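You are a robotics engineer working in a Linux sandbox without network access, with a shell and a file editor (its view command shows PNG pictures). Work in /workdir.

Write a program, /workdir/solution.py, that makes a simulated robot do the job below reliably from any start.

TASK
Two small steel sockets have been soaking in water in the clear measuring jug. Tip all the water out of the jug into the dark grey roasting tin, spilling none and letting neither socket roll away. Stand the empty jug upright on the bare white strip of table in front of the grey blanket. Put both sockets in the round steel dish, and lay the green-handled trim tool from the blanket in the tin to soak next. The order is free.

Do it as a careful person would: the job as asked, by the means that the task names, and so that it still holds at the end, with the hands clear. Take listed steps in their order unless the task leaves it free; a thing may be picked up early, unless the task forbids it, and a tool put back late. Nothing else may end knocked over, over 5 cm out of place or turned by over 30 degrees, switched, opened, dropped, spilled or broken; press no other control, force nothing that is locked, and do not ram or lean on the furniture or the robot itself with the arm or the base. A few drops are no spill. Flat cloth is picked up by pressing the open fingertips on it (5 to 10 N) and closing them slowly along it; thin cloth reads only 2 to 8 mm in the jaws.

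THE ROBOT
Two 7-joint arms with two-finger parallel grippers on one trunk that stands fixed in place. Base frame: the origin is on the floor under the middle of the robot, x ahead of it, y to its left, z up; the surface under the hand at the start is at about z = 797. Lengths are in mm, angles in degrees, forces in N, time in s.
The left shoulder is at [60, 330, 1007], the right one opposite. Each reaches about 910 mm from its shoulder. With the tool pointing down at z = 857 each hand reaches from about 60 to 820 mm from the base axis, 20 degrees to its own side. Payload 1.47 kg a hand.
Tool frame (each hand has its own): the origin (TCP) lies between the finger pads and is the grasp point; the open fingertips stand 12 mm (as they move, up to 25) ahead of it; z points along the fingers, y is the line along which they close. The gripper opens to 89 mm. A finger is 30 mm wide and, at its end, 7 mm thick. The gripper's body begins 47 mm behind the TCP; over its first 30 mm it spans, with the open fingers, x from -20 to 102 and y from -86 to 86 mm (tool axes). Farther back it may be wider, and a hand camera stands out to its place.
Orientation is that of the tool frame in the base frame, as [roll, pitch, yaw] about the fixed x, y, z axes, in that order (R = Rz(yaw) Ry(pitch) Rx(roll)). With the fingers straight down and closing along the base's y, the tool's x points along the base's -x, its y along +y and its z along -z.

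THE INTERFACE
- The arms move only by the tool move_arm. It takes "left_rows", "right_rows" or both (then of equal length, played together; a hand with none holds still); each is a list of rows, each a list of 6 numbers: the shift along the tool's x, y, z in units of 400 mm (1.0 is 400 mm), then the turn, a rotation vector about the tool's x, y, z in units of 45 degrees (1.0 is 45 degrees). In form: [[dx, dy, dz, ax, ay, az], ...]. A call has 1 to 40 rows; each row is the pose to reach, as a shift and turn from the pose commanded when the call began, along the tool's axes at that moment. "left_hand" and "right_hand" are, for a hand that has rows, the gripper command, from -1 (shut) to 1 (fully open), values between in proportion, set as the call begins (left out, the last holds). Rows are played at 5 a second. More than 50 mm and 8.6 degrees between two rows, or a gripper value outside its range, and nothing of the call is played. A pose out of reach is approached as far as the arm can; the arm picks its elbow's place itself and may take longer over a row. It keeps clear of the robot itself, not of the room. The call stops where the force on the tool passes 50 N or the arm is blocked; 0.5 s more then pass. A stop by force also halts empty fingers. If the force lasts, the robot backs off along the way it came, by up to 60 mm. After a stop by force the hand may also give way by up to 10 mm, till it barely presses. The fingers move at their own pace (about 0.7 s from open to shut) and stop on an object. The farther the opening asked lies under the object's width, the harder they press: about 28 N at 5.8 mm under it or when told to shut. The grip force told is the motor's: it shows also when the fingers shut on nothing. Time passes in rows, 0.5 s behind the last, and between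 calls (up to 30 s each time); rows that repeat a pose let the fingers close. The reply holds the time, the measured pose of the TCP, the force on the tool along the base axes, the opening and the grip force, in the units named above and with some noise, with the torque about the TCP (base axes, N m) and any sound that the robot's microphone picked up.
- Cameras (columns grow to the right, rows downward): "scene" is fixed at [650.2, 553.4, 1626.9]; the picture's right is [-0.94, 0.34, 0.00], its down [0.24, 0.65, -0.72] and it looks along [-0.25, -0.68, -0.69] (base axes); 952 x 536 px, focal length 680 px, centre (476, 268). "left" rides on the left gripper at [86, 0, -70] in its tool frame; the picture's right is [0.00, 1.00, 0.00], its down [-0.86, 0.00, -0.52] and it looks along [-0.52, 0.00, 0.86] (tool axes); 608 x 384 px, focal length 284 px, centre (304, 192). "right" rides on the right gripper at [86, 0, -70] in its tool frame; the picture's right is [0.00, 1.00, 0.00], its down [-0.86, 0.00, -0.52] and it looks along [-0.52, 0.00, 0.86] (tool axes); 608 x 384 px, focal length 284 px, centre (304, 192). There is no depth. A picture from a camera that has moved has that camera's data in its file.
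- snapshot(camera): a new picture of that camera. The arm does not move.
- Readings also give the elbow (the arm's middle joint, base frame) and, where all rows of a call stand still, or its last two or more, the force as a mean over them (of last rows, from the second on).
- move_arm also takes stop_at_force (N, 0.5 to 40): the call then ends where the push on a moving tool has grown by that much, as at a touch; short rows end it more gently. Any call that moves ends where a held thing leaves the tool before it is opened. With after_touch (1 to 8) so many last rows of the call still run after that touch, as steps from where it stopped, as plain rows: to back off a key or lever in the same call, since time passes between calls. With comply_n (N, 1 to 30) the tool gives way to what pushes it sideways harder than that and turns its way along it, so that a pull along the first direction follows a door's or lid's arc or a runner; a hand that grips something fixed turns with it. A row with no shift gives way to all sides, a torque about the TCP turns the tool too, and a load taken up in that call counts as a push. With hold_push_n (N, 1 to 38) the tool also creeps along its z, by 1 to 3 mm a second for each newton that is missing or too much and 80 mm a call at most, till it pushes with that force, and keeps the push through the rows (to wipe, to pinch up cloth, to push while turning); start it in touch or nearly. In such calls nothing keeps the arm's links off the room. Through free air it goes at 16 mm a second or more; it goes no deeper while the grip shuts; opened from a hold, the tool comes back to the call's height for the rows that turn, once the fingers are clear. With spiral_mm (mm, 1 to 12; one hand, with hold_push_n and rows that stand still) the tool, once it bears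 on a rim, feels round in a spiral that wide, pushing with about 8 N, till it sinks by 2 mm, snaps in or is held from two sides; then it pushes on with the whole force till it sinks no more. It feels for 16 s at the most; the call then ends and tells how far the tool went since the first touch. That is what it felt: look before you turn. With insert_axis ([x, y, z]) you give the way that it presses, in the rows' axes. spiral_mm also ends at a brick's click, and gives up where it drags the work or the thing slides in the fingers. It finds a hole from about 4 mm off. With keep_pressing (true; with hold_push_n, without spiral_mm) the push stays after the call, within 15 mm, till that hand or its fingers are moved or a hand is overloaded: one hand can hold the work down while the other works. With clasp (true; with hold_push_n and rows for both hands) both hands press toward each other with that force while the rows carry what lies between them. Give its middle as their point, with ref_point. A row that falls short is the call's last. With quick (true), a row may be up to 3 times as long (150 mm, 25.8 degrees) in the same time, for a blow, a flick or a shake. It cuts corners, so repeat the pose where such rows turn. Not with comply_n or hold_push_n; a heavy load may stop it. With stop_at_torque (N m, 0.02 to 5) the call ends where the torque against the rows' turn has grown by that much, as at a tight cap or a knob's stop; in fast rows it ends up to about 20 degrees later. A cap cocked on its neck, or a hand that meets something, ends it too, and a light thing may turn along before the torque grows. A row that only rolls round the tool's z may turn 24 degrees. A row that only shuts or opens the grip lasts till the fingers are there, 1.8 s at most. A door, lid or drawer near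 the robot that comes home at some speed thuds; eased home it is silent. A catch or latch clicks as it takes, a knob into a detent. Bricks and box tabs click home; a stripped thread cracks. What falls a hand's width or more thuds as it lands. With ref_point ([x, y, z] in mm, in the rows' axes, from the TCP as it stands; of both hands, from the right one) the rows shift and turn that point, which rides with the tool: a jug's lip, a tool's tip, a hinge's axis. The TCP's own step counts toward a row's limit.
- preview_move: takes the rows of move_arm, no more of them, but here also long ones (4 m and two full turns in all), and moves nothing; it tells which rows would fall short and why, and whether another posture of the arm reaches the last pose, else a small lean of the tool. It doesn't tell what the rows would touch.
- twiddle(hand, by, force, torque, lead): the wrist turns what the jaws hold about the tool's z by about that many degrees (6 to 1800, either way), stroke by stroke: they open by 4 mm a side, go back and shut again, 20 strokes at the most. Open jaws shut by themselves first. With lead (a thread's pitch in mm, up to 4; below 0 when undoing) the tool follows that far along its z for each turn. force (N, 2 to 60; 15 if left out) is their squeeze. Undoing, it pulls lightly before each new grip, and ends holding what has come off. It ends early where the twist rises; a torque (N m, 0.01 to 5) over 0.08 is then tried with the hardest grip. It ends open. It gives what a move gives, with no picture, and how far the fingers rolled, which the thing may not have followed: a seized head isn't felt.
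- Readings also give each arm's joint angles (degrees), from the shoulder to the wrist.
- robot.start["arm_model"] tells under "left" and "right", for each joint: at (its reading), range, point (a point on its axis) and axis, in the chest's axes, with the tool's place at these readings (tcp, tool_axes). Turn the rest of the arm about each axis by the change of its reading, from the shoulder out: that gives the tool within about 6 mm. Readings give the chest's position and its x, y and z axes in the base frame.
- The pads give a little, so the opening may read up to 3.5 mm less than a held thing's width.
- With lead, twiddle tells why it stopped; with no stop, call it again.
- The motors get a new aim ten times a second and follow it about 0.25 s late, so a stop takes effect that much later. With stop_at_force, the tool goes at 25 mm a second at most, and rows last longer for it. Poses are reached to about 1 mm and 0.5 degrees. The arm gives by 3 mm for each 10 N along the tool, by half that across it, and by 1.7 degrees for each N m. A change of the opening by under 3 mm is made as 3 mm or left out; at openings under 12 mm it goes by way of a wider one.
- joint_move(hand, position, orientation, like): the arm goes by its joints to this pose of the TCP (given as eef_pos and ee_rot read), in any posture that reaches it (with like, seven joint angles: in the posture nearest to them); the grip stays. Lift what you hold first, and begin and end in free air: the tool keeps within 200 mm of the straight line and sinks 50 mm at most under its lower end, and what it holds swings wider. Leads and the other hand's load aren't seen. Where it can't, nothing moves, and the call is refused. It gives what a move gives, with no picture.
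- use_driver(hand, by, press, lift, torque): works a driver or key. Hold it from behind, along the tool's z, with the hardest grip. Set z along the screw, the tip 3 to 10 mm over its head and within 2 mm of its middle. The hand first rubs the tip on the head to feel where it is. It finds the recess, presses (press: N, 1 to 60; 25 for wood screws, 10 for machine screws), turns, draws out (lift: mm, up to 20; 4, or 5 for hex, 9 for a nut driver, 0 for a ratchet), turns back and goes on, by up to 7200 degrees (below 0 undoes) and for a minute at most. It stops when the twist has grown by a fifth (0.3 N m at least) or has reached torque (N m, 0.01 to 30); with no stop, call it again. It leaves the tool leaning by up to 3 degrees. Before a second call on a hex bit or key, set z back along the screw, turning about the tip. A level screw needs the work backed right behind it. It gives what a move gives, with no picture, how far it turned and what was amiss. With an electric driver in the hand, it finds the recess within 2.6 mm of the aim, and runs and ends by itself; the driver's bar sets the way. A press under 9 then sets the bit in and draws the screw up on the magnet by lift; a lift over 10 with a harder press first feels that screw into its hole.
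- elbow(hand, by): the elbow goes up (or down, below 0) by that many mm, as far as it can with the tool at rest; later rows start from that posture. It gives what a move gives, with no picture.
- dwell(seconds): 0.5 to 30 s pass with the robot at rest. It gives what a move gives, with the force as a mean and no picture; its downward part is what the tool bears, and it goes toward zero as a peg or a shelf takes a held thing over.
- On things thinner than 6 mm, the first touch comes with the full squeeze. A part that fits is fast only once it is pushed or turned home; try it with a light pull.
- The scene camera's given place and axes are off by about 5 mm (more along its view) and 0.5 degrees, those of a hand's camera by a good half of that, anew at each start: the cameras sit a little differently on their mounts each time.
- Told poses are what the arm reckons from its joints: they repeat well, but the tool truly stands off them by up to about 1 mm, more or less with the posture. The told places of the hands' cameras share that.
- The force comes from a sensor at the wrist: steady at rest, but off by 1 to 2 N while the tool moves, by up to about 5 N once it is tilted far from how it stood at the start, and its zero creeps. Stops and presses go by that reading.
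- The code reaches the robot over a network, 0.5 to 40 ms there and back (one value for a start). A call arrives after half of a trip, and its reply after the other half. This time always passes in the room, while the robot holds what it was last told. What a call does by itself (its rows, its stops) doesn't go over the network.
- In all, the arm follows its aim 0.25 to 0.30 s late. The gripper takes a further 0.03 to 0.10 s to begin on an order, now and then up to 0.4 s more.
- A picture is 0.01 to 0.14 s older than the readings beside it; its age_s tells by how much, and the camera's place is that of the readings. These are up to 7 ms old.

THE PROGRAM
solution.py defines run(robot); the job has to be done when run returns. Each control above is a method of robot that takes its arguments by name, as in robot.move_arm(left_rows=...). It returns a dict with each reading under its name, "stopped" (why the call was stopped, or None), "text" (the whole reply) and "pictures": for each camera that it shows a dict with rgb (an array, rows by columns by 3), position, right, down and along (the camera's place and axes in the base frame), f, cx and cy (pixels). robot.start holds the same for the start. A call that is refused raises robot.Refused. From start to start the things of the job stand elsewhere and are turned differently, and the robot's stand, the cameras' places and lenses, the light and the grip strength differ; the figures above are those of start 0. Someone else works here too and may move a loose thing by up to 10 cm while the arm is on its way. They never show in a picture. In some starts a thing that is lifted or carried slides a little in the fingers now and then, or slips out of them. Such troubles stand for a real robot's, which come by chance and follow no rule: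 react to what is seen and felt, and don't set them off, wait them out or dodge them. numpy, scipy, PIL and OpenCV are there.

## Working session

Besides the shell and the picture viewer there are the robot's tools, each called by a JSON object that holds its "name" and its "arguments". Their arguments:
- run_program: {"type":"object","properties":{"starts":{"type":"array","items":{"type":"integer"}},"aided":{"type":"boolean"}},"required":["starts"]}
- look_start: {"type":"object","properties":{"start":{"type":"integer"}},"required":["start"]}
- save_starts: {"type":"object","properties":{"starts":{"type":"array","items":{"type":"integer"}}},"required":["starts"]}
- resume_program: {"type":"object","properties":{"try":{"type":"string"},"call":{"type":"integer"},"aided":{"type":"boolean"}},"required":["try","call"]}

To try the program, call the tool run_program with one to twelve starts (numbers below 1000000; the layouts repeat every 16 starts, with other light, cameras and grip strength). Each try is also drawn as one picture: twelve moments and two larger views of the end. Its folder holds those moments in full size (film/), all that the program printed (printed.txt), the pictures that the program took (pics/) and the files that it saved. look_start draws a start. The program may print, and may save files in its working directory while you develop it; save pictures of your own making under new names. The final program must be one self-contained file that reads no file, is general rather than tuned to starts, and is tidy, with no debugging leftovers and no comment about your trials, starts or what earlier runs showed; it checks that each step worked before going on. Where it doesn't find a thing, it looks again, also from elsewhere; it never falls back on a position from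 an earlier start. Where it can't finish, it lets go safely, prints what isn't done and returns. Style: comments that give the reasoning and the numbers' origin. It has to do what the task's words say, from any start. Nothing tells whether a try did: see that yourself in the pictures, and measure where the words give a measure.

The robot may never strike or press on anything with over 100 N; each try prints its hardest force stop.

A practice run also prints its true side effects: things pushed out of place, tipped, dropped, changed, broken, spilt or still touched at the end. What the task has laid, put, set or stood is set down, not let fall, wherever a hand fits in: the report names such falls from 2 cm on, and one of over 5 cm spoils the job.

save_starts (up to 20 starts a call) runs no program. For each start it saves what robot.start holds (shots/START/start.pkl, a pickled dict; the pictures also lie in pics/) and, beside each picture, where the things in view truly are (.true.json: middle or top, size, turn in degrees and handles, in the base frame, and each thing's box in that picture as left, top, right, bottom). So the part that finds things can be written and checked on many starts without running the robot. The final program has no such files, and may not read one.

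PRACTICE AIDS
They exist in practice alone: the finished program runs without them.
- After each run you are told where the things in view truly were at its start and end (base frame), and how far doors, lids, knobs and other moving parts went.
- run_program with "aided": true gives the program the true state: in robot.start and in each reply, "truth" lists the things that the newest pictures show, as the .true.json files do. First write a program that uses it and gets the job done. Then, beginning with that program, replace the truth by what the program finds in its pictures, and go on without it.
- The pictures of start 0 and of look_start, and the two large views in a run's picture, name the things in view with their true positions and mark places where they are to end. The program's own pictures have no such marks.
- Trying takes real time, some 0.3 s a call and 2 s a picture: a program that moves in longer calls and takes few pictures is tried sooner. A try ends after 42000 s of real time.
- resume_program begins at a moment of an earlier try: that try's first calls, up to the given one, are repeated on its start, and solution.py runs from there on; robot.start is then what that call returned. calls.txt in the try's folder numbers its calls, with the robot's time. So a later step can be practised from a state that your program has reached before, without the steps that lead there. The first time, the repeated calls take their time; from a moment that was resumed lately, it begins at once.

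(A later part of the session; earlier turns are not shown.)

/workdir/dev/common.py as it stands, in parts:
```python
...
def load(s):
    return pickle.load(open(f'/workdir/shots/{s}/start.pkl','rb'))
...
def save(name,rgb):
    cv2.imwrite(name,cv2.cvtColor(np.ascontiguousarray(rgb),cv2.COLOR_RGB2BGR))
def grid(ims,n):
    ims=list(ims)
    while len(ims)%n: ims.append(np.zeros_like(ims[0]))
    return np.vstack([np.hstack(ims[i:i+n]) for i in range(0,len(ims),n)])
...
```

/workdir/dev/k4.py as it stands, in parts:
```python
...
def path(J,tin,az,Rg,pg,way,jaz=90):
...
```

```bash
cd /workdir/dev; cat > p1_base.py <<'E'
"""Empty the jug into the tin, stand it on the strip, move the sockets to the dish, lay the trim tool in the tin.

Lengths are in mm and angles in degrees, in the robot's base frame unless a comment says otherwise.
A pose is a pair (position, rotation matrix). The place of a thing on the table is (x, y, heading).
"""
import cv2
import numpy as np
from scipy import ndimage
from scipy.optimize import minimize
from scipy.spatial.transform import Rotation

X, Y, Z = np.eye(3)
TABLE = 797.0                 # height of the table top, from the robot's data sheet
OPEN = 89.0                   # the gripper's full opening
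TRAVEL = TABLE + 200          # TCP height at which the fingertips pass 30 mm over the jug, the tallest thing in reach


class Trouble(Exception):
    """A step did not work out; the text says what was seen or felt."""


# ---------------------------------------------------------------------------------------------- geometry

def unit(v):
    return np.asarray(v, float) / np.linalg.norm(v)


def turn(axis, degrees):
    return Rotation.from_rotvec(unit(axis) * np.radians(degrees)).as_matrix()


def heading(degrees):
    return np.array([np.cos(np.radians(degrees)), np.sin(np.radians(degrees)), 0.0])


def bearing(v):
    return np.degrees(np.arctan2(v[1], v[0]))


def wrap(degrees, period=360):
    return (degrees + period / 2) % period - period / 2


def at(place, z):
    return np.array([place[0], place[1], z], float)


def gap(a, b):
    """Distance in plan view."""
    return float(np.hypot(a[0] - b[0], a[1] - b[1]))


def angle_between(a, b):
    return np.degrees(Rotation.from_matrix(a.T @ b).magnitude())


def hand_down(camera_side):
    """Fingers straight down, with the tool's x (the side its camera rides on) toward this heading."""
    x = heading(camera_side)
    return np.column_stack([x, np.cross(-Z, x), -Z])


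def raised(pose, by):
    return pose[0] + Z * by, pose[1]


def route(poses, step=35.0, degrees=7.0):
    """Poses along straight lines through the given ones (without the first), close enough to be played as rows."""
    out = []
    for (p0, r0), (p1, r1) in zip(poses, poses[1:]):
        spin = Rotation.from_matrix(r0.T @ r1).as_rotvec()
        n = int(np.ceil(max(np.linalg.norm(p1 - p0) / step, np.degrees(np.linalg.norm(spin)) / degrees, 1e-3)))
        out += [(p0 + (p1 - p0) * k / n, r0 @ Rotation.from_rotvec(spin * k / n).as_matrix()) for k in range(1, n + 1)]
    return out


def box_distance(u, v, half, corner):
    """Signed distance to a rectangle with round corners, below zero inside."""
    du, dv = np.abs(u) - half[0] + corner, np.abs(v) - half[1] + corner
    return np.hypot(np.maximum(du, 0), np.maximum(dv, 0)) + np.minimum(np.maximum(du, dv), 0) - corner


def local(place, points):
    """Plan coordinates of points along and across a thing's heading."""
    d = np.asarray(points)[..., :2] - np.asarray(place)[:2]
    return d @ heading(place[2])[:2], d @ heading(place[2] + 90)[:2]


def beside(place, along, across, z):
    return at(place, z) + along * heading(place[2]) + across * heading(place[2] + 90)


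# ---------------------------------------------------------------------------------------------- the arms

class Kinematics:
    """One arm's model. The controller follows rows with the least joint motion, so least-squares steps foretell
    its postures. All methods work on a stack of postures at once."""

    def __init__(self, start, hand):
        model = start["arm_model"][hand]
        axes, origin = np.array(start["chest axes"]).T, np.array(start["chest position"])
        self.zero = np.array(model["at"])
        self.low, self.high = np.array(model["range"]).T
        self.points = np.array(model["point"]) @ axes.T + origin
        self.axes = np.array([unit(axes @ a) for a in model["axis"]])
        self.cross = [np.cross(np.eye(3), a) for a in self.axes]
        self.tcp = axes @ model["tcp"] + origin
        self.tool = Rotation.from_matrix(axes @ np.array(model["tool_axes"]).T).as_matrix()
        self.shoulder = self.points[0]

    def forward(self, q):
        """TCP, tool axes, and a point and the direction of each joint's axis."""
        rot, shift = np.tile(np.eye(3), (len(q), 1, 1)), np.zeros((len(q), 3))
        points, axes = np.empty((2, len(q), 7, 3))
        a = np.radians(q - self.zero)[:, :, None, None]
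        for i, k in enumerate(self.cross):
            points[:, i], axes[:, i] = rot @ self.points[i] + shift, rot @ self.axes[i]
            rot = rot @ (np.eye(3) + np.sin(a[:, i]) * k + (1 - np.cos(a[:, i])) * (k @ k))
            shift = points[:, i] - rot @ self.points[i]
        return rot @ self.tcp + shift, rot @ self.tool, points, axes

    def solve(self, q, pose, steps):
        """Postures moved toward the pose, and the error left (mm; a radian counts as the hand's length, 250 mm)."""
        for _ in range(steps):
            tcp, tool, points, axes = self.forward(q)
            spin = Rotation.from_matrix(pose[1] @ tool.transpose(0, 2, 1)).as_rotvec()
            error = np.hstack([(pose[0] - tcp) / 250, spin])
            jt = np.concatenate([np.cross(axes, tcp[:, None] - points) / 250, axes], 2)
            dq = np.degrees(jt @ np.linalg.solve(jt.transpose(0, 2, 1) @ jt + 1e-3 * np.eye(6), error[..., None]))[..., 0]
            q = np.clip(q + dq * 25 / np.maximum(np.abs(dq).max(1, keepdims=True), 25), self.low, self.high)
        return q, 250 * np.linalg.norm(error, axis=1)

    def room(self, q):
        """The least room a posture leaves: degrees to a joint's end or a straight elbow, mm to the table, the
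        arms' bases and the mast. Balls of the links' measured thickness stand for the arm."""
        tcp, tool, points, _ = self.forward(q)
        room = np.minimum(np.minimum(q - self.low, self.high - q).min(1), q[:, 3] - 22)
        elbow, wrist, back = points[:, 3], points[:, 4], -tool[:, :, 2]
        balls = np.stack([elbow, (elbow + wrist) / 2, wrist, tcp + 250 * back, tcp + 170 * back], 1)
        radius = np.array([70, 60, 56, 45, 45])
        room = np.minimum(room, (balls[..., 2] - radius - TABLE).min(1))
        x, y, z = self.shoulder
        for post, top, thick, first in (((x, y), z + 50, 70, 2), ((x, -y), z + 300, 110, 0), ((-118, 0), 3000, 30, 0)):
            d = np.hypot(np.linalg.norm(balls[..., :2] - post, axis=2), np.maximum(balls[..., 2] - top, 0))
            room = np.minimum(room, (d - radius - thick)[:, first:].min(1))
        return room

    def follow(self, q, poses):
        """The least room on the way through the poses; far below zero where the arm can't follow."""
        least = np.full(len(q), 99.0)
        for pose in poses:
            new, error = self.solve(q, pose, 4)
            # A joint that has to jump between two rows is passing a singular posture.
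            least = np.minimum(least, np.minimum(self.room(new), 60 - 2 * np.abs(new - q).max(1)))
            least[error > 2] = -99
            q = new
            if least.max() < -50:
                break
        return least

    def postures(self, pose):
        """Postures at this pose with the arm leaning toward it, the elbow swung to either side by various amounts."""
        toward = self.axes[0, 2] * bearing(pose[0] - self.shoulder)
        seeds = [[toward - 0.7 * swing, lean, swing, 90, 0, 70, roll]
                 for swing in range(-90, 91, 15) for lean in (15, 45) for roll in (-110, 0, 110)]
        q, error = self.solve(np.clip(seeds, self.low, self.high), pose, 30)
        return q[(error < 1) & (q[:, 5] > 0)]


class Arm:
    """Moves one hand and keeps its newest readings."""
    ROOM = 4          # a way with less room than this (mm or degrees) is not taken
    AMPLE = 15        # with this much there is no reason to look for a better posture

    def __init__(self, rig, hand):
        self.rig, self.hand = rig, hand
        self.kin = Kinematics(rig.robot.start, hand)
        self.side = 1 if hand == "left" else -1
        self.parked = False

    def reading(self, name):
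        return np.array(self.rig.last[f"{self.hand}_{name}"], float)

    @property
    def pose(self):
        return self.reading("eef_pos"), Rotation.from_euler("xyz", self.reading("ee_rot"), degrees=True).as_matrix()

    @property
    def width(self):
        return float(self.reading("width"))

    def play(self, poses, opening=None, **options):
        """Plays the poses as rows, five a second. Returns why the robot stopped, or None."""
        if opening is not None:
            options[f"{self.hand}_hand"] = float(np.clip(2 * opening / OPEN - 1, -1, 1))
        for i in range(0, len(poses), 40):
            p0, r0 = self.pose
            rows = [[*(r0.T @ (p - p0) / 400).tolist(), *(Rotation.from_matrix(r0.T @ r).as_rotvec(degrees=True) / 45).tolist()]
                    for p, r in poses[i:i + 40]]
            stopped = self.rig.call("move_arm", **{f"{self.hand}_rows": rows}, **options)["stopped"]
            if stopped:
                return stopped
        return None

    def move(self, *poses, step=35.0, degrees=7.0, opening=None):
        """Goes through the poses in free air and checks that it got there. The last row is repeated to settle."""
        stopped = self.play(route([self.pose, *poses], step, degrees) + [poses[-1]], opening)
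        if stopped:
            raise Trouble(stopped)
        if np.linalg.norm(self.pose[0] - poses[-1][0]) > 8 or angle_between(self.pose[1], poses[-1][1]) > 4:
            raise Trouble(f"the {self.hand} hand fell short of its aim")

    def feel(self, pose, force, step=4.0):
        """Creeps toward the pose. Returns whether it met something on the way."""
        return bool(self.play(route([self.pose, pose], step), stop_at_force=force))

    def grip(self, opening):
        self.play([self.pose] * 4, opening)
        return self.width

    def weight(self):
        """The upward force on the tool, as a mean at rest."""
        self.rig.call("dwell", seconds=0.8)
        return self.reading("contact_force")[2]

    def room_from_here(self, poses):
        return self.kin.follow(self.reading("joint angles")[None], route([self.pose, *poses], 40, 10))[0]

    def best_posture(self, poses):
        """The posture at the first pose that leaves most room along all of them: (room, joint angles)."""
        q = self.kin.postures(poses[0])
        if not len(q):
            return -99, None
        room = np.minimum(self.kin.follow(q, route(poses, 40, 10)), self.kin.room(q))
        # Among postures with ample room, the one with the elbow most nearly on top keeps furthest from the table.
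        best = np.argmax(np.minimum(room, self.AMPLE + 10) - 0.05 * np.abs(q[:, 2]))
        return room[best], q[best]

    def rise(self, height=TRAVEL):
        """Goes up to this height, drawing in toward the shoulder where the arm is too stretched for that."""
        p, r = self.pose
        if p[2] < height - 2:
            inward = unit(at(self.kin.shoulder - p, 0))
            ways = [[(p + Z * min(60, height - p[2]), r), (at(p + inward * by, height), r)] for by in (0, 50, 100)]
            self.move(*next((way for way in ways if self.room_from_here(way) > 0), ways[-1]))

    def go(self, pose, then=(), opening=None):
        """Brings the empty hand to the pose over the things on the table, in a posture fit for the poses after it."""
        self.rig.clear_for(self)
        p, r = self.pose
        way = [pose]
        if gap(p, pose[0]) > 30 or angle_between(r, pose[1]) > 15:
            self.rise()
            way = [raised(pose, max(TRAVEL - pose[0][2], 0)), pose]
        room = self.room_from_here([*way, *then])
        if room < self.AMPLE:
            best, q = self.best_posture([*way, *then])
            if max(best, room) < self.ROOM:
                raise Trouble(f"the {self.hand} arm has no room for the way ahead")
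            if best > room + 5 or room < self.ROOM:
                self.rise(TRAVEL + 50)
                self.swing(way[0], q)
        self.move(*way, opening=opening)

    def swing(self, pose, q):
        """Changes posture by the joints. The tool may dip 50 mm on the way, so both ends lie that much over TRAVEL."""
        high = raised(pose, max(TRAVEL + 50 - pose[0][2], 0))
        q, error = self.kin.solve(q[None], high, 20)
        if error[0] > 1:
            q, high = self.kin.solve(q, pose, 20)[0], pose
        reply = self.rig.call("joint_move", hand=self.hand, position=high[0].tolist(), like=q[0].tolist(),
                              orientation=Rotation.from_matrix(high[1]).as_euler("xyz", degrees=True).tolist())
        if reply["stopped"]:
            raise Trouble(reply["stopped"])

    def park(self):
        """Draws the hand up and out to its own side, beyond the other arm's reach."""
        if not self.parked:
            self.rise()
            pose = self.kin.shoulder + [250, 230 * self.side, 170], hand_down(0)
            level = pose[0], hand_down(bearing(self.pose[1][:, 0]))
            if self.room_from_here([level]) > self.ROOM:
                self.move(level)
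            else:
                self.rise(TRAVEL + 50)
                self.swing(pose, self.best_posture([pose])[1])
            self.parked = True

    def picture(self):
        return View(self.rig.call("snapshot", camera=self.hand)["pictures"][self.hand], self.pose, self.width)


class Rig:
    """The robot with its two arms, of which only one is over the table at a time."""

    def __init__(self, robot):
        self.robot, self.last = robot, robot.start
        self.right, self.left = Arm(self, "right"), Arm(self, "left")

    def call(self, name, **arguments):
        try:
            self.last = getattr(self.robot, name)(**arguments)
        except self.robot.Refused as refusal:
            raise Trouble(f"{name} was refused: {refusal}") from None
        return self.last

    def clear_for(self, arm):
        (self.left if arm is self.right else self.right).park()
        arm.parked = False


E
cat > p2_view.py <<'E'
# ---------------------------------------------------------------------------------------------- pictures

# The hand camera in the tool's axes, from the data sheet: its place, and its right, down and along as columns.
CAMERA_PLACE = np.array([86.0, 0.0, -70.0])
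CAMERA_AXES = np.column_stack([Y, unit([-0.857, 0, -0.516]), unit([-0.516, 0, 0.857])])


def camera_pose(eye, target, side=0.0):
    """The hand's pose that puts its camera at the eye, aimed at the target, with the top of the picture toward side."""
    along = unit(target - eye)
    right = unit(np.cross(along, heading(side)))
    rot = np.column_stack([right, np.cross(along, right), along]) @ CAMERA_AXES.T
    return eye - rot @ CAMERA_PLACE, rot


class View:
    """A picture with its camera, which can be redrawn as a map of any level plane."""

    def __init__(self, picture, pose=None, width=OPEN):
        self.rgb = np.asarray(picture["rgb"], np.float32)
        self.eye = np.asarray(picture["position"], float)
        self.axes = np.array([picture["right"], picture["down"], picture["along"]], float)
        self.f, self.centre = picture["f"], np.array([picture["cx"], picture["cy"]]) - 0.5
        self.pose, self.width = pose, width
E
cat > t_aided.py <<'E'
import pickle
JUG_LIP=np.array([70,0,145.]); JUG_GRIP=np.array([-78,0,110.])
def jug_points():
    a=np.radians(np.arange(0,360,15))[:,None]; h=np.linspace(0,145,11)[None]
    r=50+10*h/145+10*np.clip((h-115)/30,0,1)*np.clip(1-np.abs(wrap(np.degrees(a)))/35,0,1)
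    return np.stack([r*np.cos(a),r*np.sin(a),h+0*a],-1).reshape(-1,3)
def tin_height(tin,P,slack):
    u,v=local(tin,P); d=box_distance(u,v,(135,89),30)+slack
    return np.clip(847+d*2.0,800,847)
def pour_pose(tin,az,th,ahead,clear):
    rot=turn(heading(az+90),th)@turn(Z,az)
    P=(jug_points()-JUG_LIP)@rot.T+at(tin,0)+heading(az)*ahead
    z=(tin_height(tin,P,8)+clear-P[:,2]).max()
    return at(tin,z)+heading(az)*ahead-rot@JUG_LIP,rot
class Job:
    def __init__(s,robot):
        s.rig=Rig(robot); s.T={}; s.n=0; s.log=[]
        s.upd(robot.start)
        call=s.rig.call
        def c(name,**k):
            r=call(name,**k); s.upd(r)
            if r['stopped']: print('  stop:',r['stopped'])
            ex=[x for x in r['text'].split('\n') if not x.startswith(('left_','right_','clock','chest','left joints','right joints'))]
            if ex: print('  text:',r['clock'],ex)
            return r
        s.rig.call=c
    def upd(s,r):
        for t in r.get('truth',[]) or []:
            o=s.T.get(t['name'])
            if o and 'centre' in t and gap(o['centre'],t['centre'])>6 and any(k in t['name'] for k in ('tin','dish','trim','jug')): print('  MOVED',r['clock'],t['name'],o['centre'],t['centre'],o['yaw'],t['yaw'])
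            s.T[t['name']]=t
    def shot(s,arm,tag):
        v=arm.picture(); r=s.rig.last
        pickle.dump(dict(pic=r['pictures'][arm.hand],pose=v.pose,width=v.width,T=dict(s.T),seen=[t['name'] for t in r['truth']]),open(f'v{s.n:02d}_{tag}.pkl','wb')); s.n+=1
    def look(s,arm,eye,tg,tag,side=0):
        arm.go(camera_pose(np.array(eye,float),np.array(tg,float),side),opening=OPEN); s.shot(arm,tag)
    def place(s,n):
        t=s.T[n]; return np.array([*t['centre'][:2],t['yaw']])
    def jug(s):
        p=s.place('measuring jug'); p[2]+=180; p[:2]+=17*heading(p[2])[:2]; return p
    def tin(s):
        p=s.place('roasting tin'); p[2]%=180; return p
def say(arm,tag):
    print(tag,arm.rig.last['clock'],arm.hand,arm.reading('eef_pos'),'F',arm.reading('contact_force'),'T',arm.reading('torque'),'w',arm.width,arm.reading('grip_force'),'q',arm.reading('joint angles').round())
def run(robot):
    j=Job(robot); R=j.rig.right; L=j.rig.left
    j.look(R,(480,-220,1250),(350,-220,TABLE),'tinwide')
    j.look(R,(660,-120,1200),(660,-120,TABLE),'blanket')
    j.look(R,(480,120,1250),(420,180,TABLE),'jugwide')
    tin=j.tin()
    j.look(R,at(tin,1150)+X*70,at(tin,TABLE)-X*30,'tin')
    spot=np.array([j.T['bare table strip']['top'][0],tin[1]-320,90.])
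    j.look(R,at(spot,1200)+X*100,at(spot,TABLE)-X*10,'strip')
    jug=j.jug()
    j.look(R,beside(jug,-25,0,1130),beside(jug,-25,30,TABLE),'jug')
    rg=np.column_stack([-Y,-X,-Z])
    hand=lambda o,r:(o+r@JUG_GRIP,r@rg)
    stand=lambda pl,z:hand(at(pl,TABLE+z),turn(Z,pl[2]))
    def pour(tin):
        az=tin[2]
        return [hand(*pour_pose(tin,az,th,np.interp(th,[88,100],[45,-25]),np.interp(th,[0,35,55,106,118],[75,25,14,12,50]))) for th in (0,20,35,45,55,62,69,76,82,88,94,100,106,112,118)]
    for k in range(3):
        jug=j.jug(); tin=j.tin()
        R.go(stand(jug,70),then=[stand(jug,0),stand(jug,80)]+pour(tin),opening=78); j.shot(R,'jugpre')
        if gap(j.jug(),jug)<3: break
    say(R,'pre'); w0=R.weight()
    print('feel',R.feel(stand(jug,0),6,5)); j.shot(R,'jugat')
    print('width',R.grip(0)); 
    R.move(stand(jug,80),step=15); print('full',w0-R.weight()); say(R,'lift'); j.shot(R,'jugheld')
    for k in range(3):
        tin=j.tin(); P=pour(tin)
        R.move(P[0],step=20,degrees=5); j.shot(R,'prepour')
        if gap(j.tin(),tin)<3: break
    w1=R.weight()
    print('room',R.room_from_here(P))
    R.move(*P[1:4],step=15,degrees=3); j.shot(R,'tilt45'); print(j.T['measuring jug'])
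    R.move(*P[4:11],step=10,degrees=1.25); say(R,'th94')
    R.move(*P[11:13],step=10,degrees=.6); say(R,'th106')
    R.move(*P[13:],step=10,degrees=1); say(R,'th118'); j.rig.call('dwell',seconds=2); j.shot(R,'tilt118'); print(j.T['measuring jug'])
    R.move(*[hand(*pour_pose(tin,tin[2],th,0,50)) for th in (100,80,60,40,20)],P[0],step=25,degrees=6)
    print('poured',R.weight()-w1)
    spot[2]=tin[2]
    R.move(stand(spot,100),stand(spot,12),step=25); w2=R.weight()
    print('feel',R.feel(stand(spot,-6),3,2)); say(R,'stood'); R.grip(78); R.move(stand(spot,12));print('empty',R.weight()-w2); R.move(stand(spot,75),step=20)
    j.look(R,beside(spot,-25,0,1130),beside(spot,-25,30,TABLE),'jugend')
    names=['17 mm socket','19 mm socket']
    for i,(a,b) in enumerate(((50,0),(-50,0),(0,-70),(0,60))):
        j.look(R,beside(tin,a,b,1050),at(tin,TABLE)-X*30,'wet')
    for n in names: t=j.T[n]; print(n,np.round(local(tin,t['centre'])),t['centre'][2],t['tilt'])
    for i,n in enumerate(names):
        c=np.array(j.T[n]['centre']); o=np.array(j.T[names[1-i]]['centre']); dish=j.place('steel parts dish')
        j.look(R,at(c,990)+X*20,c,'sock')
        dish=j.place('steel parts dish')
        opts=[]
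        for a in range(-90,91,15):
            r=hand_down(a); pts=np.array([c+r[:,1]*y+r[:,0]*x for y in (-31,-23,23,31) for x in (-15,0,15)])
            u,v=local(tin,pts); cl=min(-box_distance(u,v,(120,76),20).max(),np.linalg.norm((pts-o)[:,:2],axis=1).min()-15,12)
            opts.append((cl-abs(a)*.02,a))
        cl,a=max(opts); print('clear',cl,a)
        g=(at(c,828),hand_down(a)); best=[]
        for arm in (R,L):
            for lean in (0,12,24):
                out=bearing(dish-arm.kin.shoulder)
                d=(at(dish,830)+heading(a+90)*0+heading(a)*(20 if i else -20),turn(heading(out-90),lean)@hand_down(a))
                way=[raised(g,170),g,raised(g,80),raised(d,80),d]
                best.append((min(arm.best_posture(way)[0],15)-lean*.2+(arm is R),len(best),arm,way))
        sc,kk,arm,way=max(best); print('sock plan',sc,kk)
        arm.go(raised(g,45),then=way[1:],opening=46); j.shot(arm,'sockpre')
        print('feel',arm.feel(g,5)); print('width',arm.grip(0)); say(arm,'sock')
        arm.move(way[2],step=20); j.shot(arm,'sockheld'); arm.move(way[3],step=25); j.shot(arm,'overdish')
        if gap(j.place('steel parts dish'),dish)>5:
            sh=at(j.place('steel parts dish')-dish,0); way[3:]=[(p+sh,r) for p,r in way[3:]]; arm.move(way[3])
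        arm.move(raised(way[4],15)); print('feel',arm.feel(raised(way[4],-8),3,2)); say(arm,'set'); arm.grip(arm.width+14); arm.move(way[3])
    dish=j.place('steel parts dish')
    j.look(R,at(dish,1080)-unit(at(dish-R.kin.shoulder,0))*60,at(dish,TABLE),'dish',30)
    def tool():
        p=j.place('trim clip tool'); p[2]+=122; return p
    t=tool(); j.look(R,beside(t,-30,0,1060),beside(t,-50,0,TABLE),'tool',t[2])
    for k in range(3):
        t=tool(); tin=j.tin()
        g=(beside(t,-65,0,828),hand_down(t[2])); az=tin[2]-22
        d=(beside([*tin[:2],az],-65,0,828),hand_down(az))
        R.go(raised(g,60),then=[g,raised(g,90),raised(d,90),d],opening=56); j.shot(R,'toolpre')
        if gap(tool(),t)<3: break
    print('feel',R.feel(g,5)); print('width',R.grip(0)); R.move(raised(g,90),step=15); j.shot(R,'toolheld'); R.move(raised(d,90),step=25); j.shot(R,'toolover')
    R.move(raised(d,25)); print('feel',R.feel(raised(d,-8),3,2)); say(R,'laid'); R.grip(52); R.move(raised(d,120))
    j.look(R,at(tin,1150)+X*70,at(tin,TABLE)-X*30,'tinend'); print(j.T['trim clip tool'],tin)
E
cat p1_base.py p2_view.py t_aided.py > ../solution.py
```

```text
(no output)
```

{"name": "run_program", "arguments": {"starts": [16], "aided": true}}

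```text
start 16: the program crashed; ended at 9 s after 3 calls; force stops 0; side effects: none; picture: runs/006_start16/film.png
truly, at the start (base frame, mm): measuring jug middle [450.0, 155.0, 869.0], turned -90.0 degrees; roasting tin middle [365.0, -187.0, 822.0], turned -62.0 degrees; bare table strip top [375.0, -250.0, 797.0], turned -90.0 degrees; 17 mm socket middle [470.0, 150.0, 815.0], turned -90.0 degrees; steel parts dish middle [640.0, -20.0, 821.0], turned -90.0 degrees; trim clip tool middle [686.0, -202.0, 813.0], turned -90.0 degrees
truly, at the end (base frame, mm): measuring jug middle [450.0, 155.0, 869.0], turned -90.0 degrees; roasting tin middle [365.0, -187.0, 822.0], turned -62.0 degrees; bare table strip top [375.0, -250.0, 797.0], turned -90.0 degrees; 17 mm socket middle [470.0, 150.0, 815.0], turned -90.0 degrees; steel parts dish middle [640.0, -20.0, 821.0], turned -90.0 degrees; trim clip tool middle [686.0, -202.0, 813.0], turned -90.0 degrees; flashlight middle [706.0, -148.0, 817.0], turned -58.0 degrees
Traceback (most recent call last):
  File "solution.py", line 382, in run
    j.look(R,(480,-220,1250),(350,-220,TABLE),'tinwide')
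    ~~~~~~^^^^^^^^^^^^^^^^^^^^^^^^^^^^^^^^^^^^^^^^^^^^^^
  File "solution.py", line 371, in look
    arm.go(camera_pose(np.array(eye,float),np.array(tg,float),side),opening=OPEN); s.shot(arm,tag)
                                                                                   ~~~~~~^^^^^^^^^
  File "solution.py", line 368, in shot
    v=arm.picture(); r=s.rig.last
  File "solution.py", line 290, in picture
    return View(self.rig.call("snapshot", camera=self.hand)["pictures"][self.hand], self.pose, self.width)
                ~~~~~~~~~~~~~^^^^^^^^^^^^^^^^^^^^^^^^^^^^^^
  File "solution.py", line 359, in c
    if ex: print('  text:',r['clock'],ex)
                           ~^^^^^^^^^
KeyError: 'clock'
```

```bash
cd /workdir/dev; python3 - <<'E'
s=open('p1_base.py').read()
s=s.replace("self.last = getattr(self.robot, name)(**arguments)","self.last = {**self.last, **getattr(self.robot, name)(**arguments)}")
open('p1_base.py','w').write(s)
s=open('t_aided.py').read()
s=s.replace("if ex: print(","if ex and name!='snapshot': print(")
open('t_aided.py','w').write(s)
E
cat p1_base.py p2_view.py t_aided.py > ../solution.py
```

```text
(no output)
```

{"name": "run_program", "arguments": {"starts": [16], "aided": true}}

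```text
start 16: the program crashed; ended at 106 s after 58 calls; force stops 0; side effects: none; picture: runs/007_start16/film.png
truly, at the start (base frame, mm): measuring jug middle [450.0, 155.0, 869.0], turned -90.0 degrees; roasting tin middle [365.0, -187.0, 822.0], turned -62.0 degrees; bare table strip top [375.0, -250.0, 797.0], turned -90.0 degrees; 17 mm socket middle [470.0, 150.0, 815.0], turned -90.0 degrees; steel parts dish middle [640.0, -20.0, 821.0], turned -90.0 degrees; trim clip tool middle [686.0, -202.0, 813.0], turned -90.0 degrees
truly, at the end (base frame, mm): measuring jug middle [385.0, -523.0, 869.0], turned -60.0 degrees; roasting tin middle [365.0, -187.0, 822.0], turned -62.0 degrees; bare table strip top [375.0, -250.0, 797.0], turned -90.0 degrees; 17 mm socket middle [349.0, -113.0, 811.0], turned 52.0 degrees; steel parts dish middle [640.0, -20.0, 821.0], turned -90.0 degrees; 19 mm socket middle [335.0, -160.0, 812.0], turned 89.0 degrees; trim clip tool middle [686.0, -202.0, 813.0], turned -90.0 degrees; flashlight middle [706.0, -148.0, 817.0], turned -58.0 degrees; 13 mm hex socket middle [757.0, -217.0, 813.0], turned 110.0 degrees; hose pliers middle [722.0, -348.0, 805.0], turned -90.0 degrees; star-drive screw middle [742.0, -279.0, 806.0], turned -163.0 degrees; near left captive bolt middle [642.0, -477.0, 847.0], slid to -0.0 (shut 0.0, open 10.0)
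truly, parts that move: lockout tail cap turns from 0 (shut) to 90 (open) degrees: 0 at the start, 0 to 0 on the way, 0 at the end; near left captive bolt slides from 0 (shut) to 10 (open) mm: -0 at the start, -0 to -0 on the way, -0 at the end; far left captive bolt slides from 0 (shut) to 10 (open) mm: -0 at the start, -0 to -0 on the way, -0 at the end; swivel drive turns from -10 (shut) to 115 (open) degrees: 0 at the start, 0 to 0 on the way, 0 at the end; pliers handle turns from 0 (shut) to 22 (open) degrees: -0 at the start, -0 to -0 on the way, -0 at the end; near second captive bolt slides from 0 (shut) to 10 (open) mm: -0 at the start, -0 to -0 on the way, -0 at the end; near third captive bolt slides from 0 (shut) to 10 (open) mm: -0 at the start, -0 to -0 on the way, -0 at the end
op_z': [795.0, 1026.0], 'handles': [[427.0, -295.0, 976.0]]}
  MOVED 58.1 measuring jug [402.0, -255.0, 911.0] [391.0, -239.0, 912.0] -58.0 98.0
  MOVED 59.3 measuring jug [391.0, -239.0, 912.0] [397.0, -247.0, 923.0] 98.0 102.0
th94 59.3 right [ 372.4 -199.7  979.6] F [ 1.2  0.  -1.1] T [ 0.24  0.16 -0.18] w 49.6 22.4 q [ 39.  16.  26. 132. -63. 118.  65.]
  MOVED 64.3 measuring jug [397.0, -247.0, 923.0] [405.0, -259.0, 919.0] 102.0 113.0
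th106 64.3 right [ 373.8 -202.9  963.4] F [ 1.3 -0.3  0. ] T [ 0.26  0.16 -0.18] w 49.6 21.8 q [ 42.  28.  22. 130. -66. 126.  73.]
  MOVED 67.5 measuring jug [405.0, -259.0, 919.0] [393.0, -238.0, 967.0] 113.0 114.0
th118 67.5 right [ 358.5 -174.4  997.1] F [ 1.5 -0.7  0.7] T [ 0.3   0.14 -0.19] w 49.6 22.4 q [ 48.  33.  20. 126. -67. 139.  72.]
{'name': 'measuring jug', 'centre': [392.0, -238.0, 967.0], 'size': [173.0, 120.0, 145.0], 'yaw': 114.0, 'tilt': 122, 'foot_top_z': [853.0, 1081.0], 'handles': [[372.0, -193.0, 1031.0]]}
  MOVED 75.7 measuring jug [392.0, -238.0, 967.0] [386.0, -225.0, 935.0] 114.0 -60.0
poured 1.8000000000000003
  MOVED 81.0 measuring jug [386.0, -225.0, 935.0] [384.0, -522.0, 872.0] -60.0 -60.0
  stop: stopped in row 4 (right hand): the force on the tool changed by as much as was asked; the commanded pose now lies on the row's line, as far along as the tool got
  text: 83.6 ["stopped in row 4 (right hand): the force on the tool changed by as much as was asked; the commanded pose now lies on the row's line, as far along as the tool got"]
feel True
stood 83.6 right [ 412.4 -576.   918.8] F [ 0.1  0.  -1.1] T [-0.1  -0.03  0.  ] w 49.6 22.3 q [ 30. -10. -63. 130. -10.  55. -55.]
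empty -3.6999999999999997
Traceback (most recent call last):
  File "solution.py", line 423, in run
    j.look(R,beside(tin,a,b,1050),at(tin,TABLE)-X*30,'wet')
    ~~~~~~^^^^^^^^^^^^^^^^^^^^^^^^^^^^^^^^^^^^^^^^^^^^^^^^^
  File "solution.py", line 371, in look
    arm.go(camera_pose(np.array(eye,float),np.array(tg,float),side),opening=OPEN); s.shot(arm,tag)
    ~~~~~~^^^^^^^^^^^^^^^^^^^^^^^^^^^^^^^^^^^^^^^^^^^^^^^^^^^^^^^^^^^^^^^^^^^^^^^
  File "solution.py", line 259, in go
    raise Trouble(f"the {self.hand} arm has no room for the way ahead")
<run_path>.Trouble: the right arm has no room for the way ahead
```

```bash
cd /workdir/dev; grep -v MOVED ../runs/007_start16/printed.txt | cut -c1-220 | head -12; cat > show.py <<'E'
from common import *
import sys
run=sorted(glob.glob(f'../runs/{sys.argv[1]}*'))[0]
fs=[f for f in sorted(glob.glob(run+'/v*.pkl')) if len(sys.argv)<3 or any(f.endswith('_'+t+'.pkl') or os.path.basename(f).startswith(t+'_') for t in sys.argv[2:])]
ims=[]
for f in fs:
    im=pickle.load(open(f,'rb'))['pic']['rgb'].copy(); cv2.putText(im,os.path.basename(f)[:-4],(5,20),0,.7,(255,0,0),2); ims.append(im)
save('a.png',grid(ims,3))
E
python3 show.py 007
```

```text
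pre 29.6 right [449.4  94.1 976.6] F [0.  0.1 0.2] T [-0.02 -0.02  0.  ] w 78.1 0.0 q [49. 20. -1. 89.  0. 71. 47.]
feel False
width 50.4
full 3.6999999999999997
lift 39.5 right [450.6  94.1 986.3] F [ 0.1 -0.2 -3.4] T [-0.21  0.02  0.  ] w 49.9 24.0 q [48. 21. -1. 87.  0. 73. 47.]
room 37.73985771624723
{'name': 'measuring jug', 'centre': [402.0, -255.0, 911.0], 'size': [173.0, 120.0, 145.0], 'yaw': -58.0, 'tilt': 49, 'foot_top_z': [795.0, 1026.0], 'handles': [[427.0, -295.0, 976.0]]}
th94 59.3 right [ 372.4 -199.7  979.6] F [ 1.2  0.  -1.1] T [ 0.24  0.16 -0.18] w 49.6 22.4 q [ 39.  16.  26. 132. -63. 118.  65.]
th106 64.3 right [ 373.8 -202.9  963.4] F [ 1.3 -0.3  0. ] T [ 0.26  0.16 -0.18] w 49.6 21.8 q [ 42.  28.  22. 130. -66. 126.  73.]
th118 67.5 right [ 358.5 -174.4  997.1] F [ 1.5 -0.7  0.7] T [ 0.3   0.14 -0.19] w 49.6 22.4 q [ 48.  33.  20. 126. -67. 139.  72.]
{'name': 'measuring jug', 'centre': [392.0, -238.0, 967.0], 'size': [173.0, 120.0, 145.0], 'yaw': 114.0, 'tilt': 122, 'foot_top_z': [853.0, 1081.0], 'handles': [[372.0, -193.0, 1031.0]]}
poured 1.8000000000000003
```

View /workdir/dev/a.png

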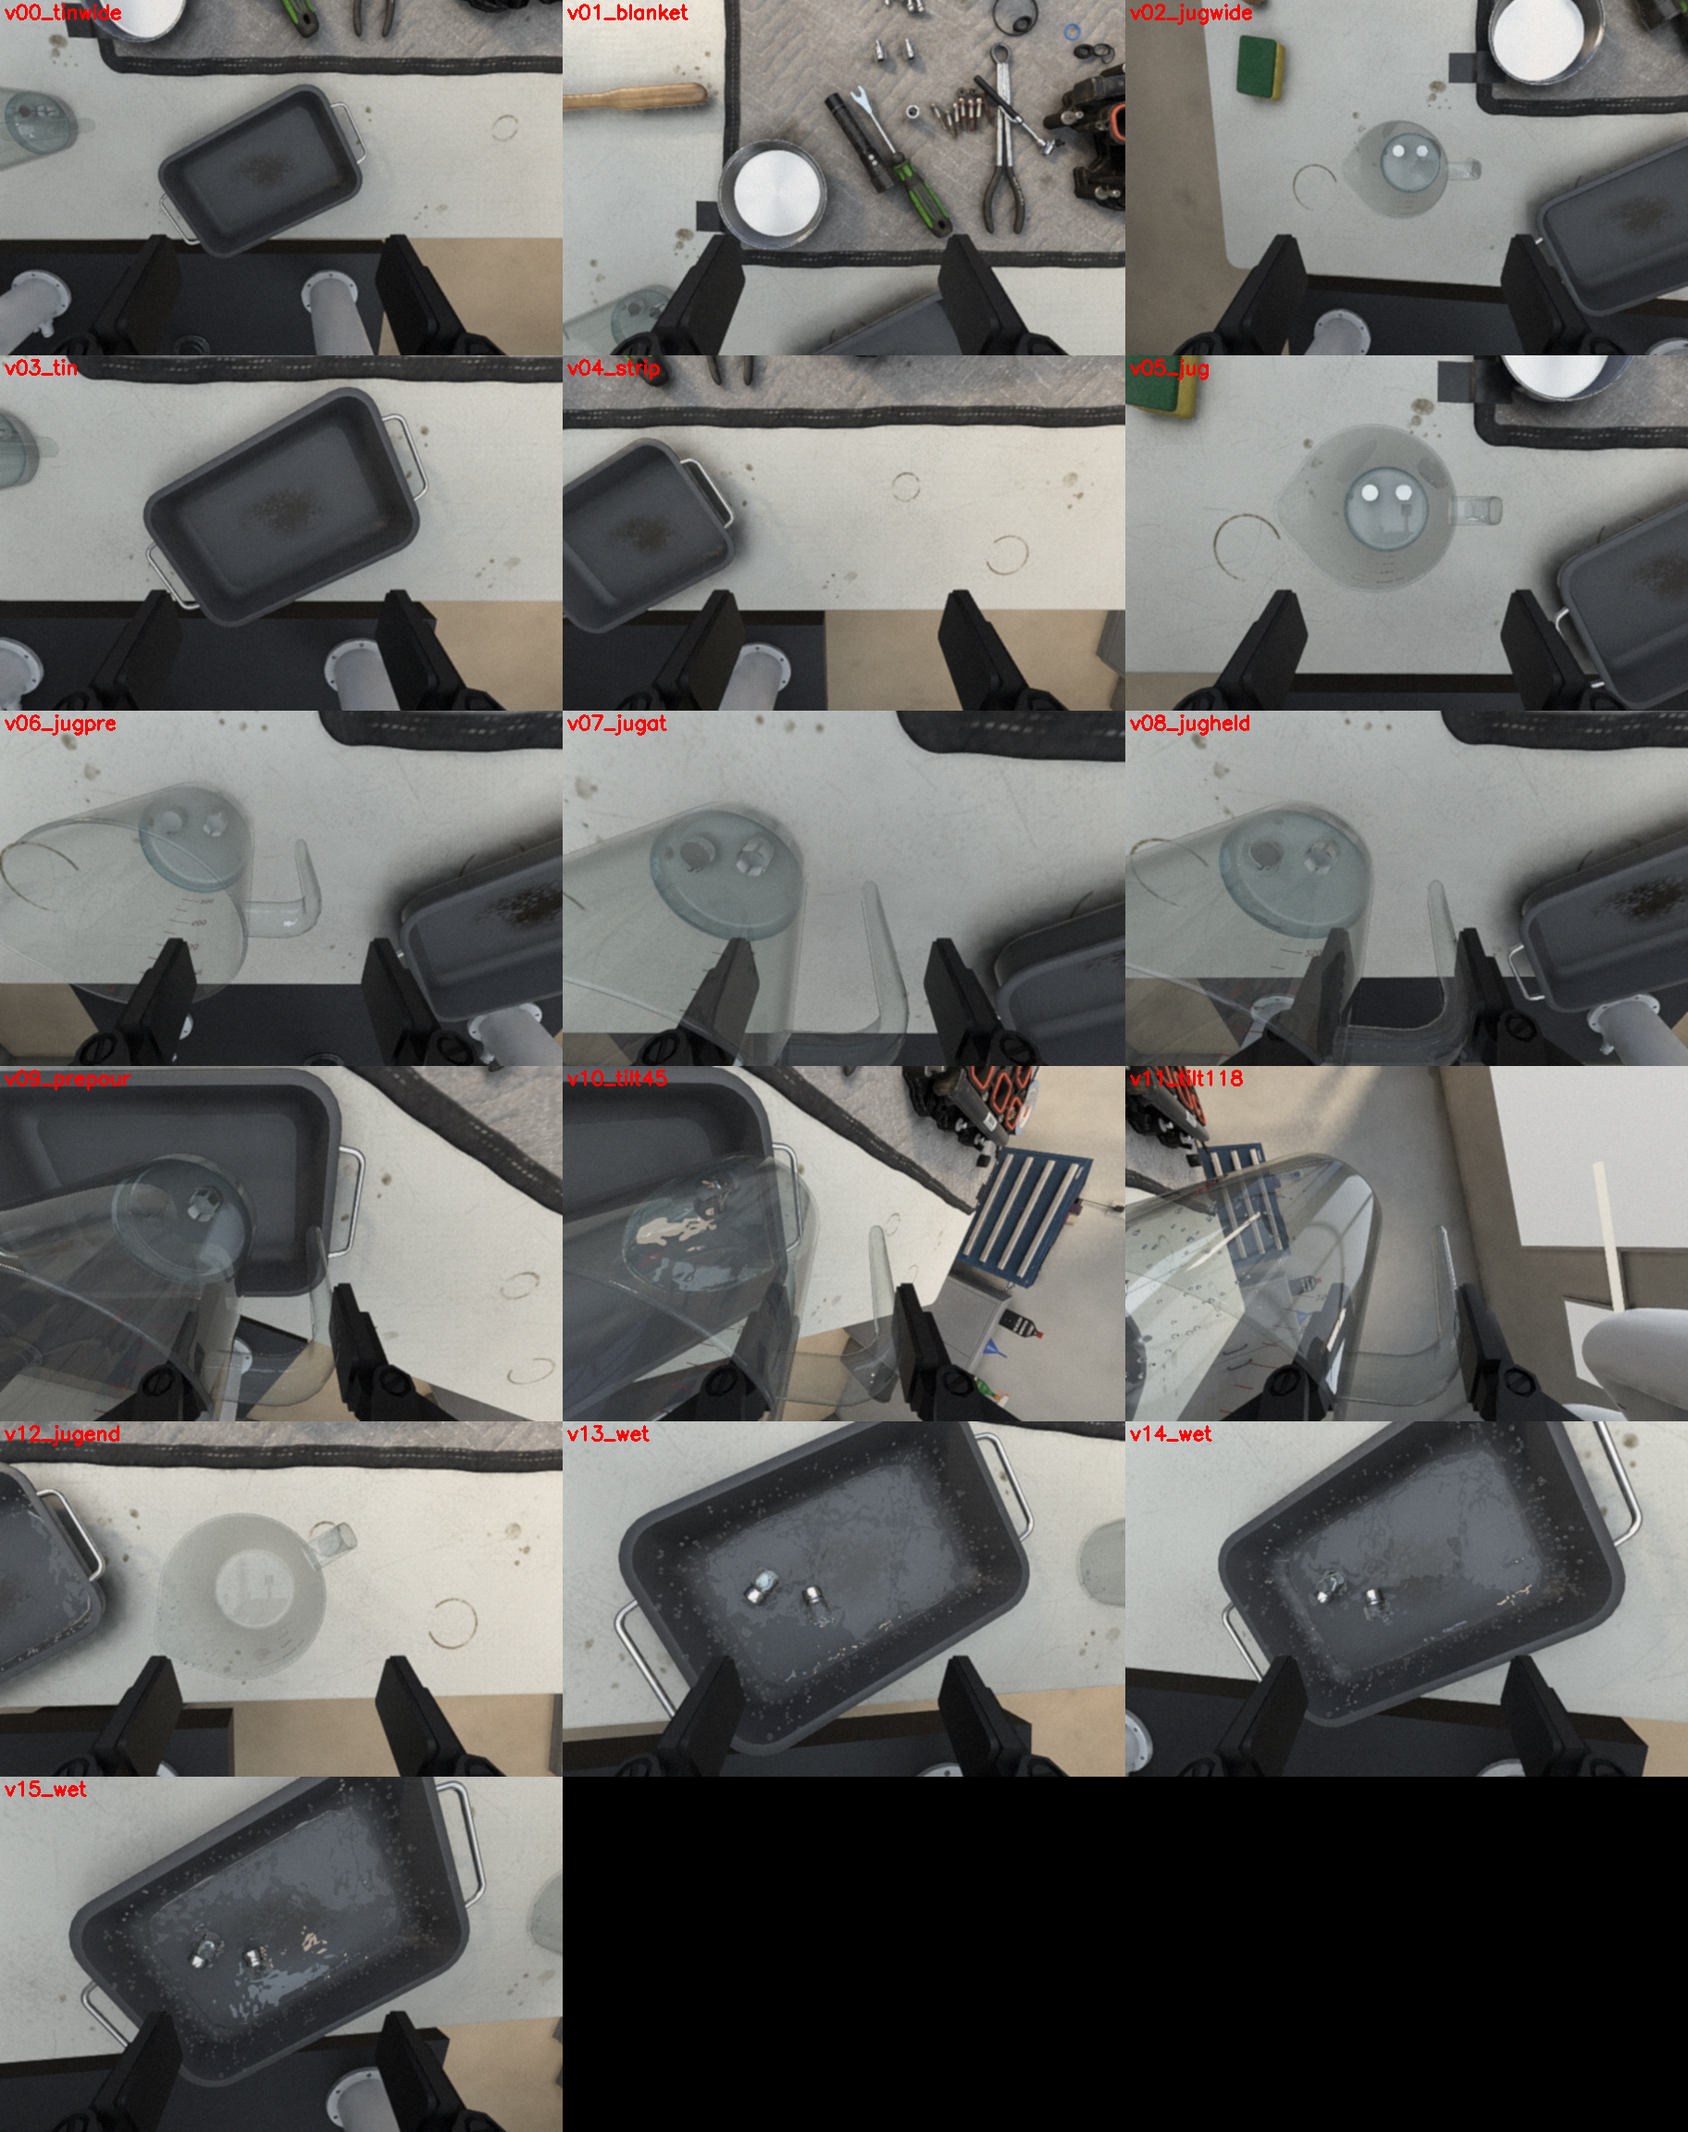

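```bash
cd /workdir/dev; python3 - <<'E'
s=open('t_aided.py').read()
s=s.replace("""        arm.go(camera_pose(np.array(eye,float),np.array(tg,float),side),opening=OPEN); s.shot(arm,tag)""",
"""        eye=np.array(eye,float);tg=np.array(tg,float); s.rig.clear_for(arm)
        C=[camera_pose(eye+X*dx,tg,side+ds) for dx in (0,40,-40,80) for ds in (0,30,-30,60,-60)]
        for i,c in enumerate(C):
            if arm.best_posture([raised(c,max(0,TRAVEL-c[0][2])),c])[0]>10: break
        if i: print('  look',tag,'alt',i)
        arm.go(c,opening=OPEN); s.shot(arm,tag)""")
s=s.replace("any(k in t['name'] for k in ('tin','dish','trim','jug'))","any(k in t['name'] for k in ('tin','dish','trim','jug','17','19')) and o['foot_top_z'][0]<803 and t['foot_top_z'][0]<803 and s.rig.right.reading('grip_force')<5 and s.rig.left.reading('grip_force')<5")
s=s.replace("rg=np.column_stack([-Y,-X,-Z])","rg=turn(Y,-3.5)@np.column_stack([-Y,-X,-Z])")
s=s.replace("JUG_GRIP=np.array([-78,0,110.])","JUG_GRIP=np.array([-78.5,0,110.])")
s=s.replace("""            if r['stopped']: print('  stop:',r['stopped'])\n""","")
s=s.replace("if ex and name!='snapshot': print('  text:',r['clock'],ex)","if ex and name!='snapshot': print('  text:',r['clock'],[x[:130] for x in ex if 'as much as was asked' not in x] or 'touch')")
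s=s.replace("print(j.T['measuring jug'])","print('jug tilt',j.T['measuring jug']['tilt'])")
s=s.replace("stand(spot,12),step=25); w2","stand(spot,15),step=25); w2").replace("R.move(stand(spot,12));","R.move(stand(spot,15));")
s=s.replace("((50,0),(-50,0),(0,-70),(0,60))","((70,-20),(-70,-20),(0,-90),(0,20))")
s=s.replace("j.shot(R,'jugheld')","j.shot(R,'jugheld'); print('jug tilt',j.T['measuring jug']['tilt'])")
s=s.replace("R.move(P[0],step=20,degrees=5); j.shot","R.move((P[0][0]+[15,0,40],P[0][1]),step=20,degrees=5); j.shot")
s=s.replace("R.move(*P[1:4],step=15","R.move(*P[0:4],step=15")
s=s.replace("def run(robot):","""def run(robot):
    import traceback
    try: run2(robot)
    except Exception: print('EXC',traceback.format_exc()[-600:])
def run2(robot):""")
s+="""
    return
"""
open('t_aided.py','w').write(s)
E
cat p1_base.py p2_view.py t_aided.py > ../solution.py
```

```text
(no output)
```

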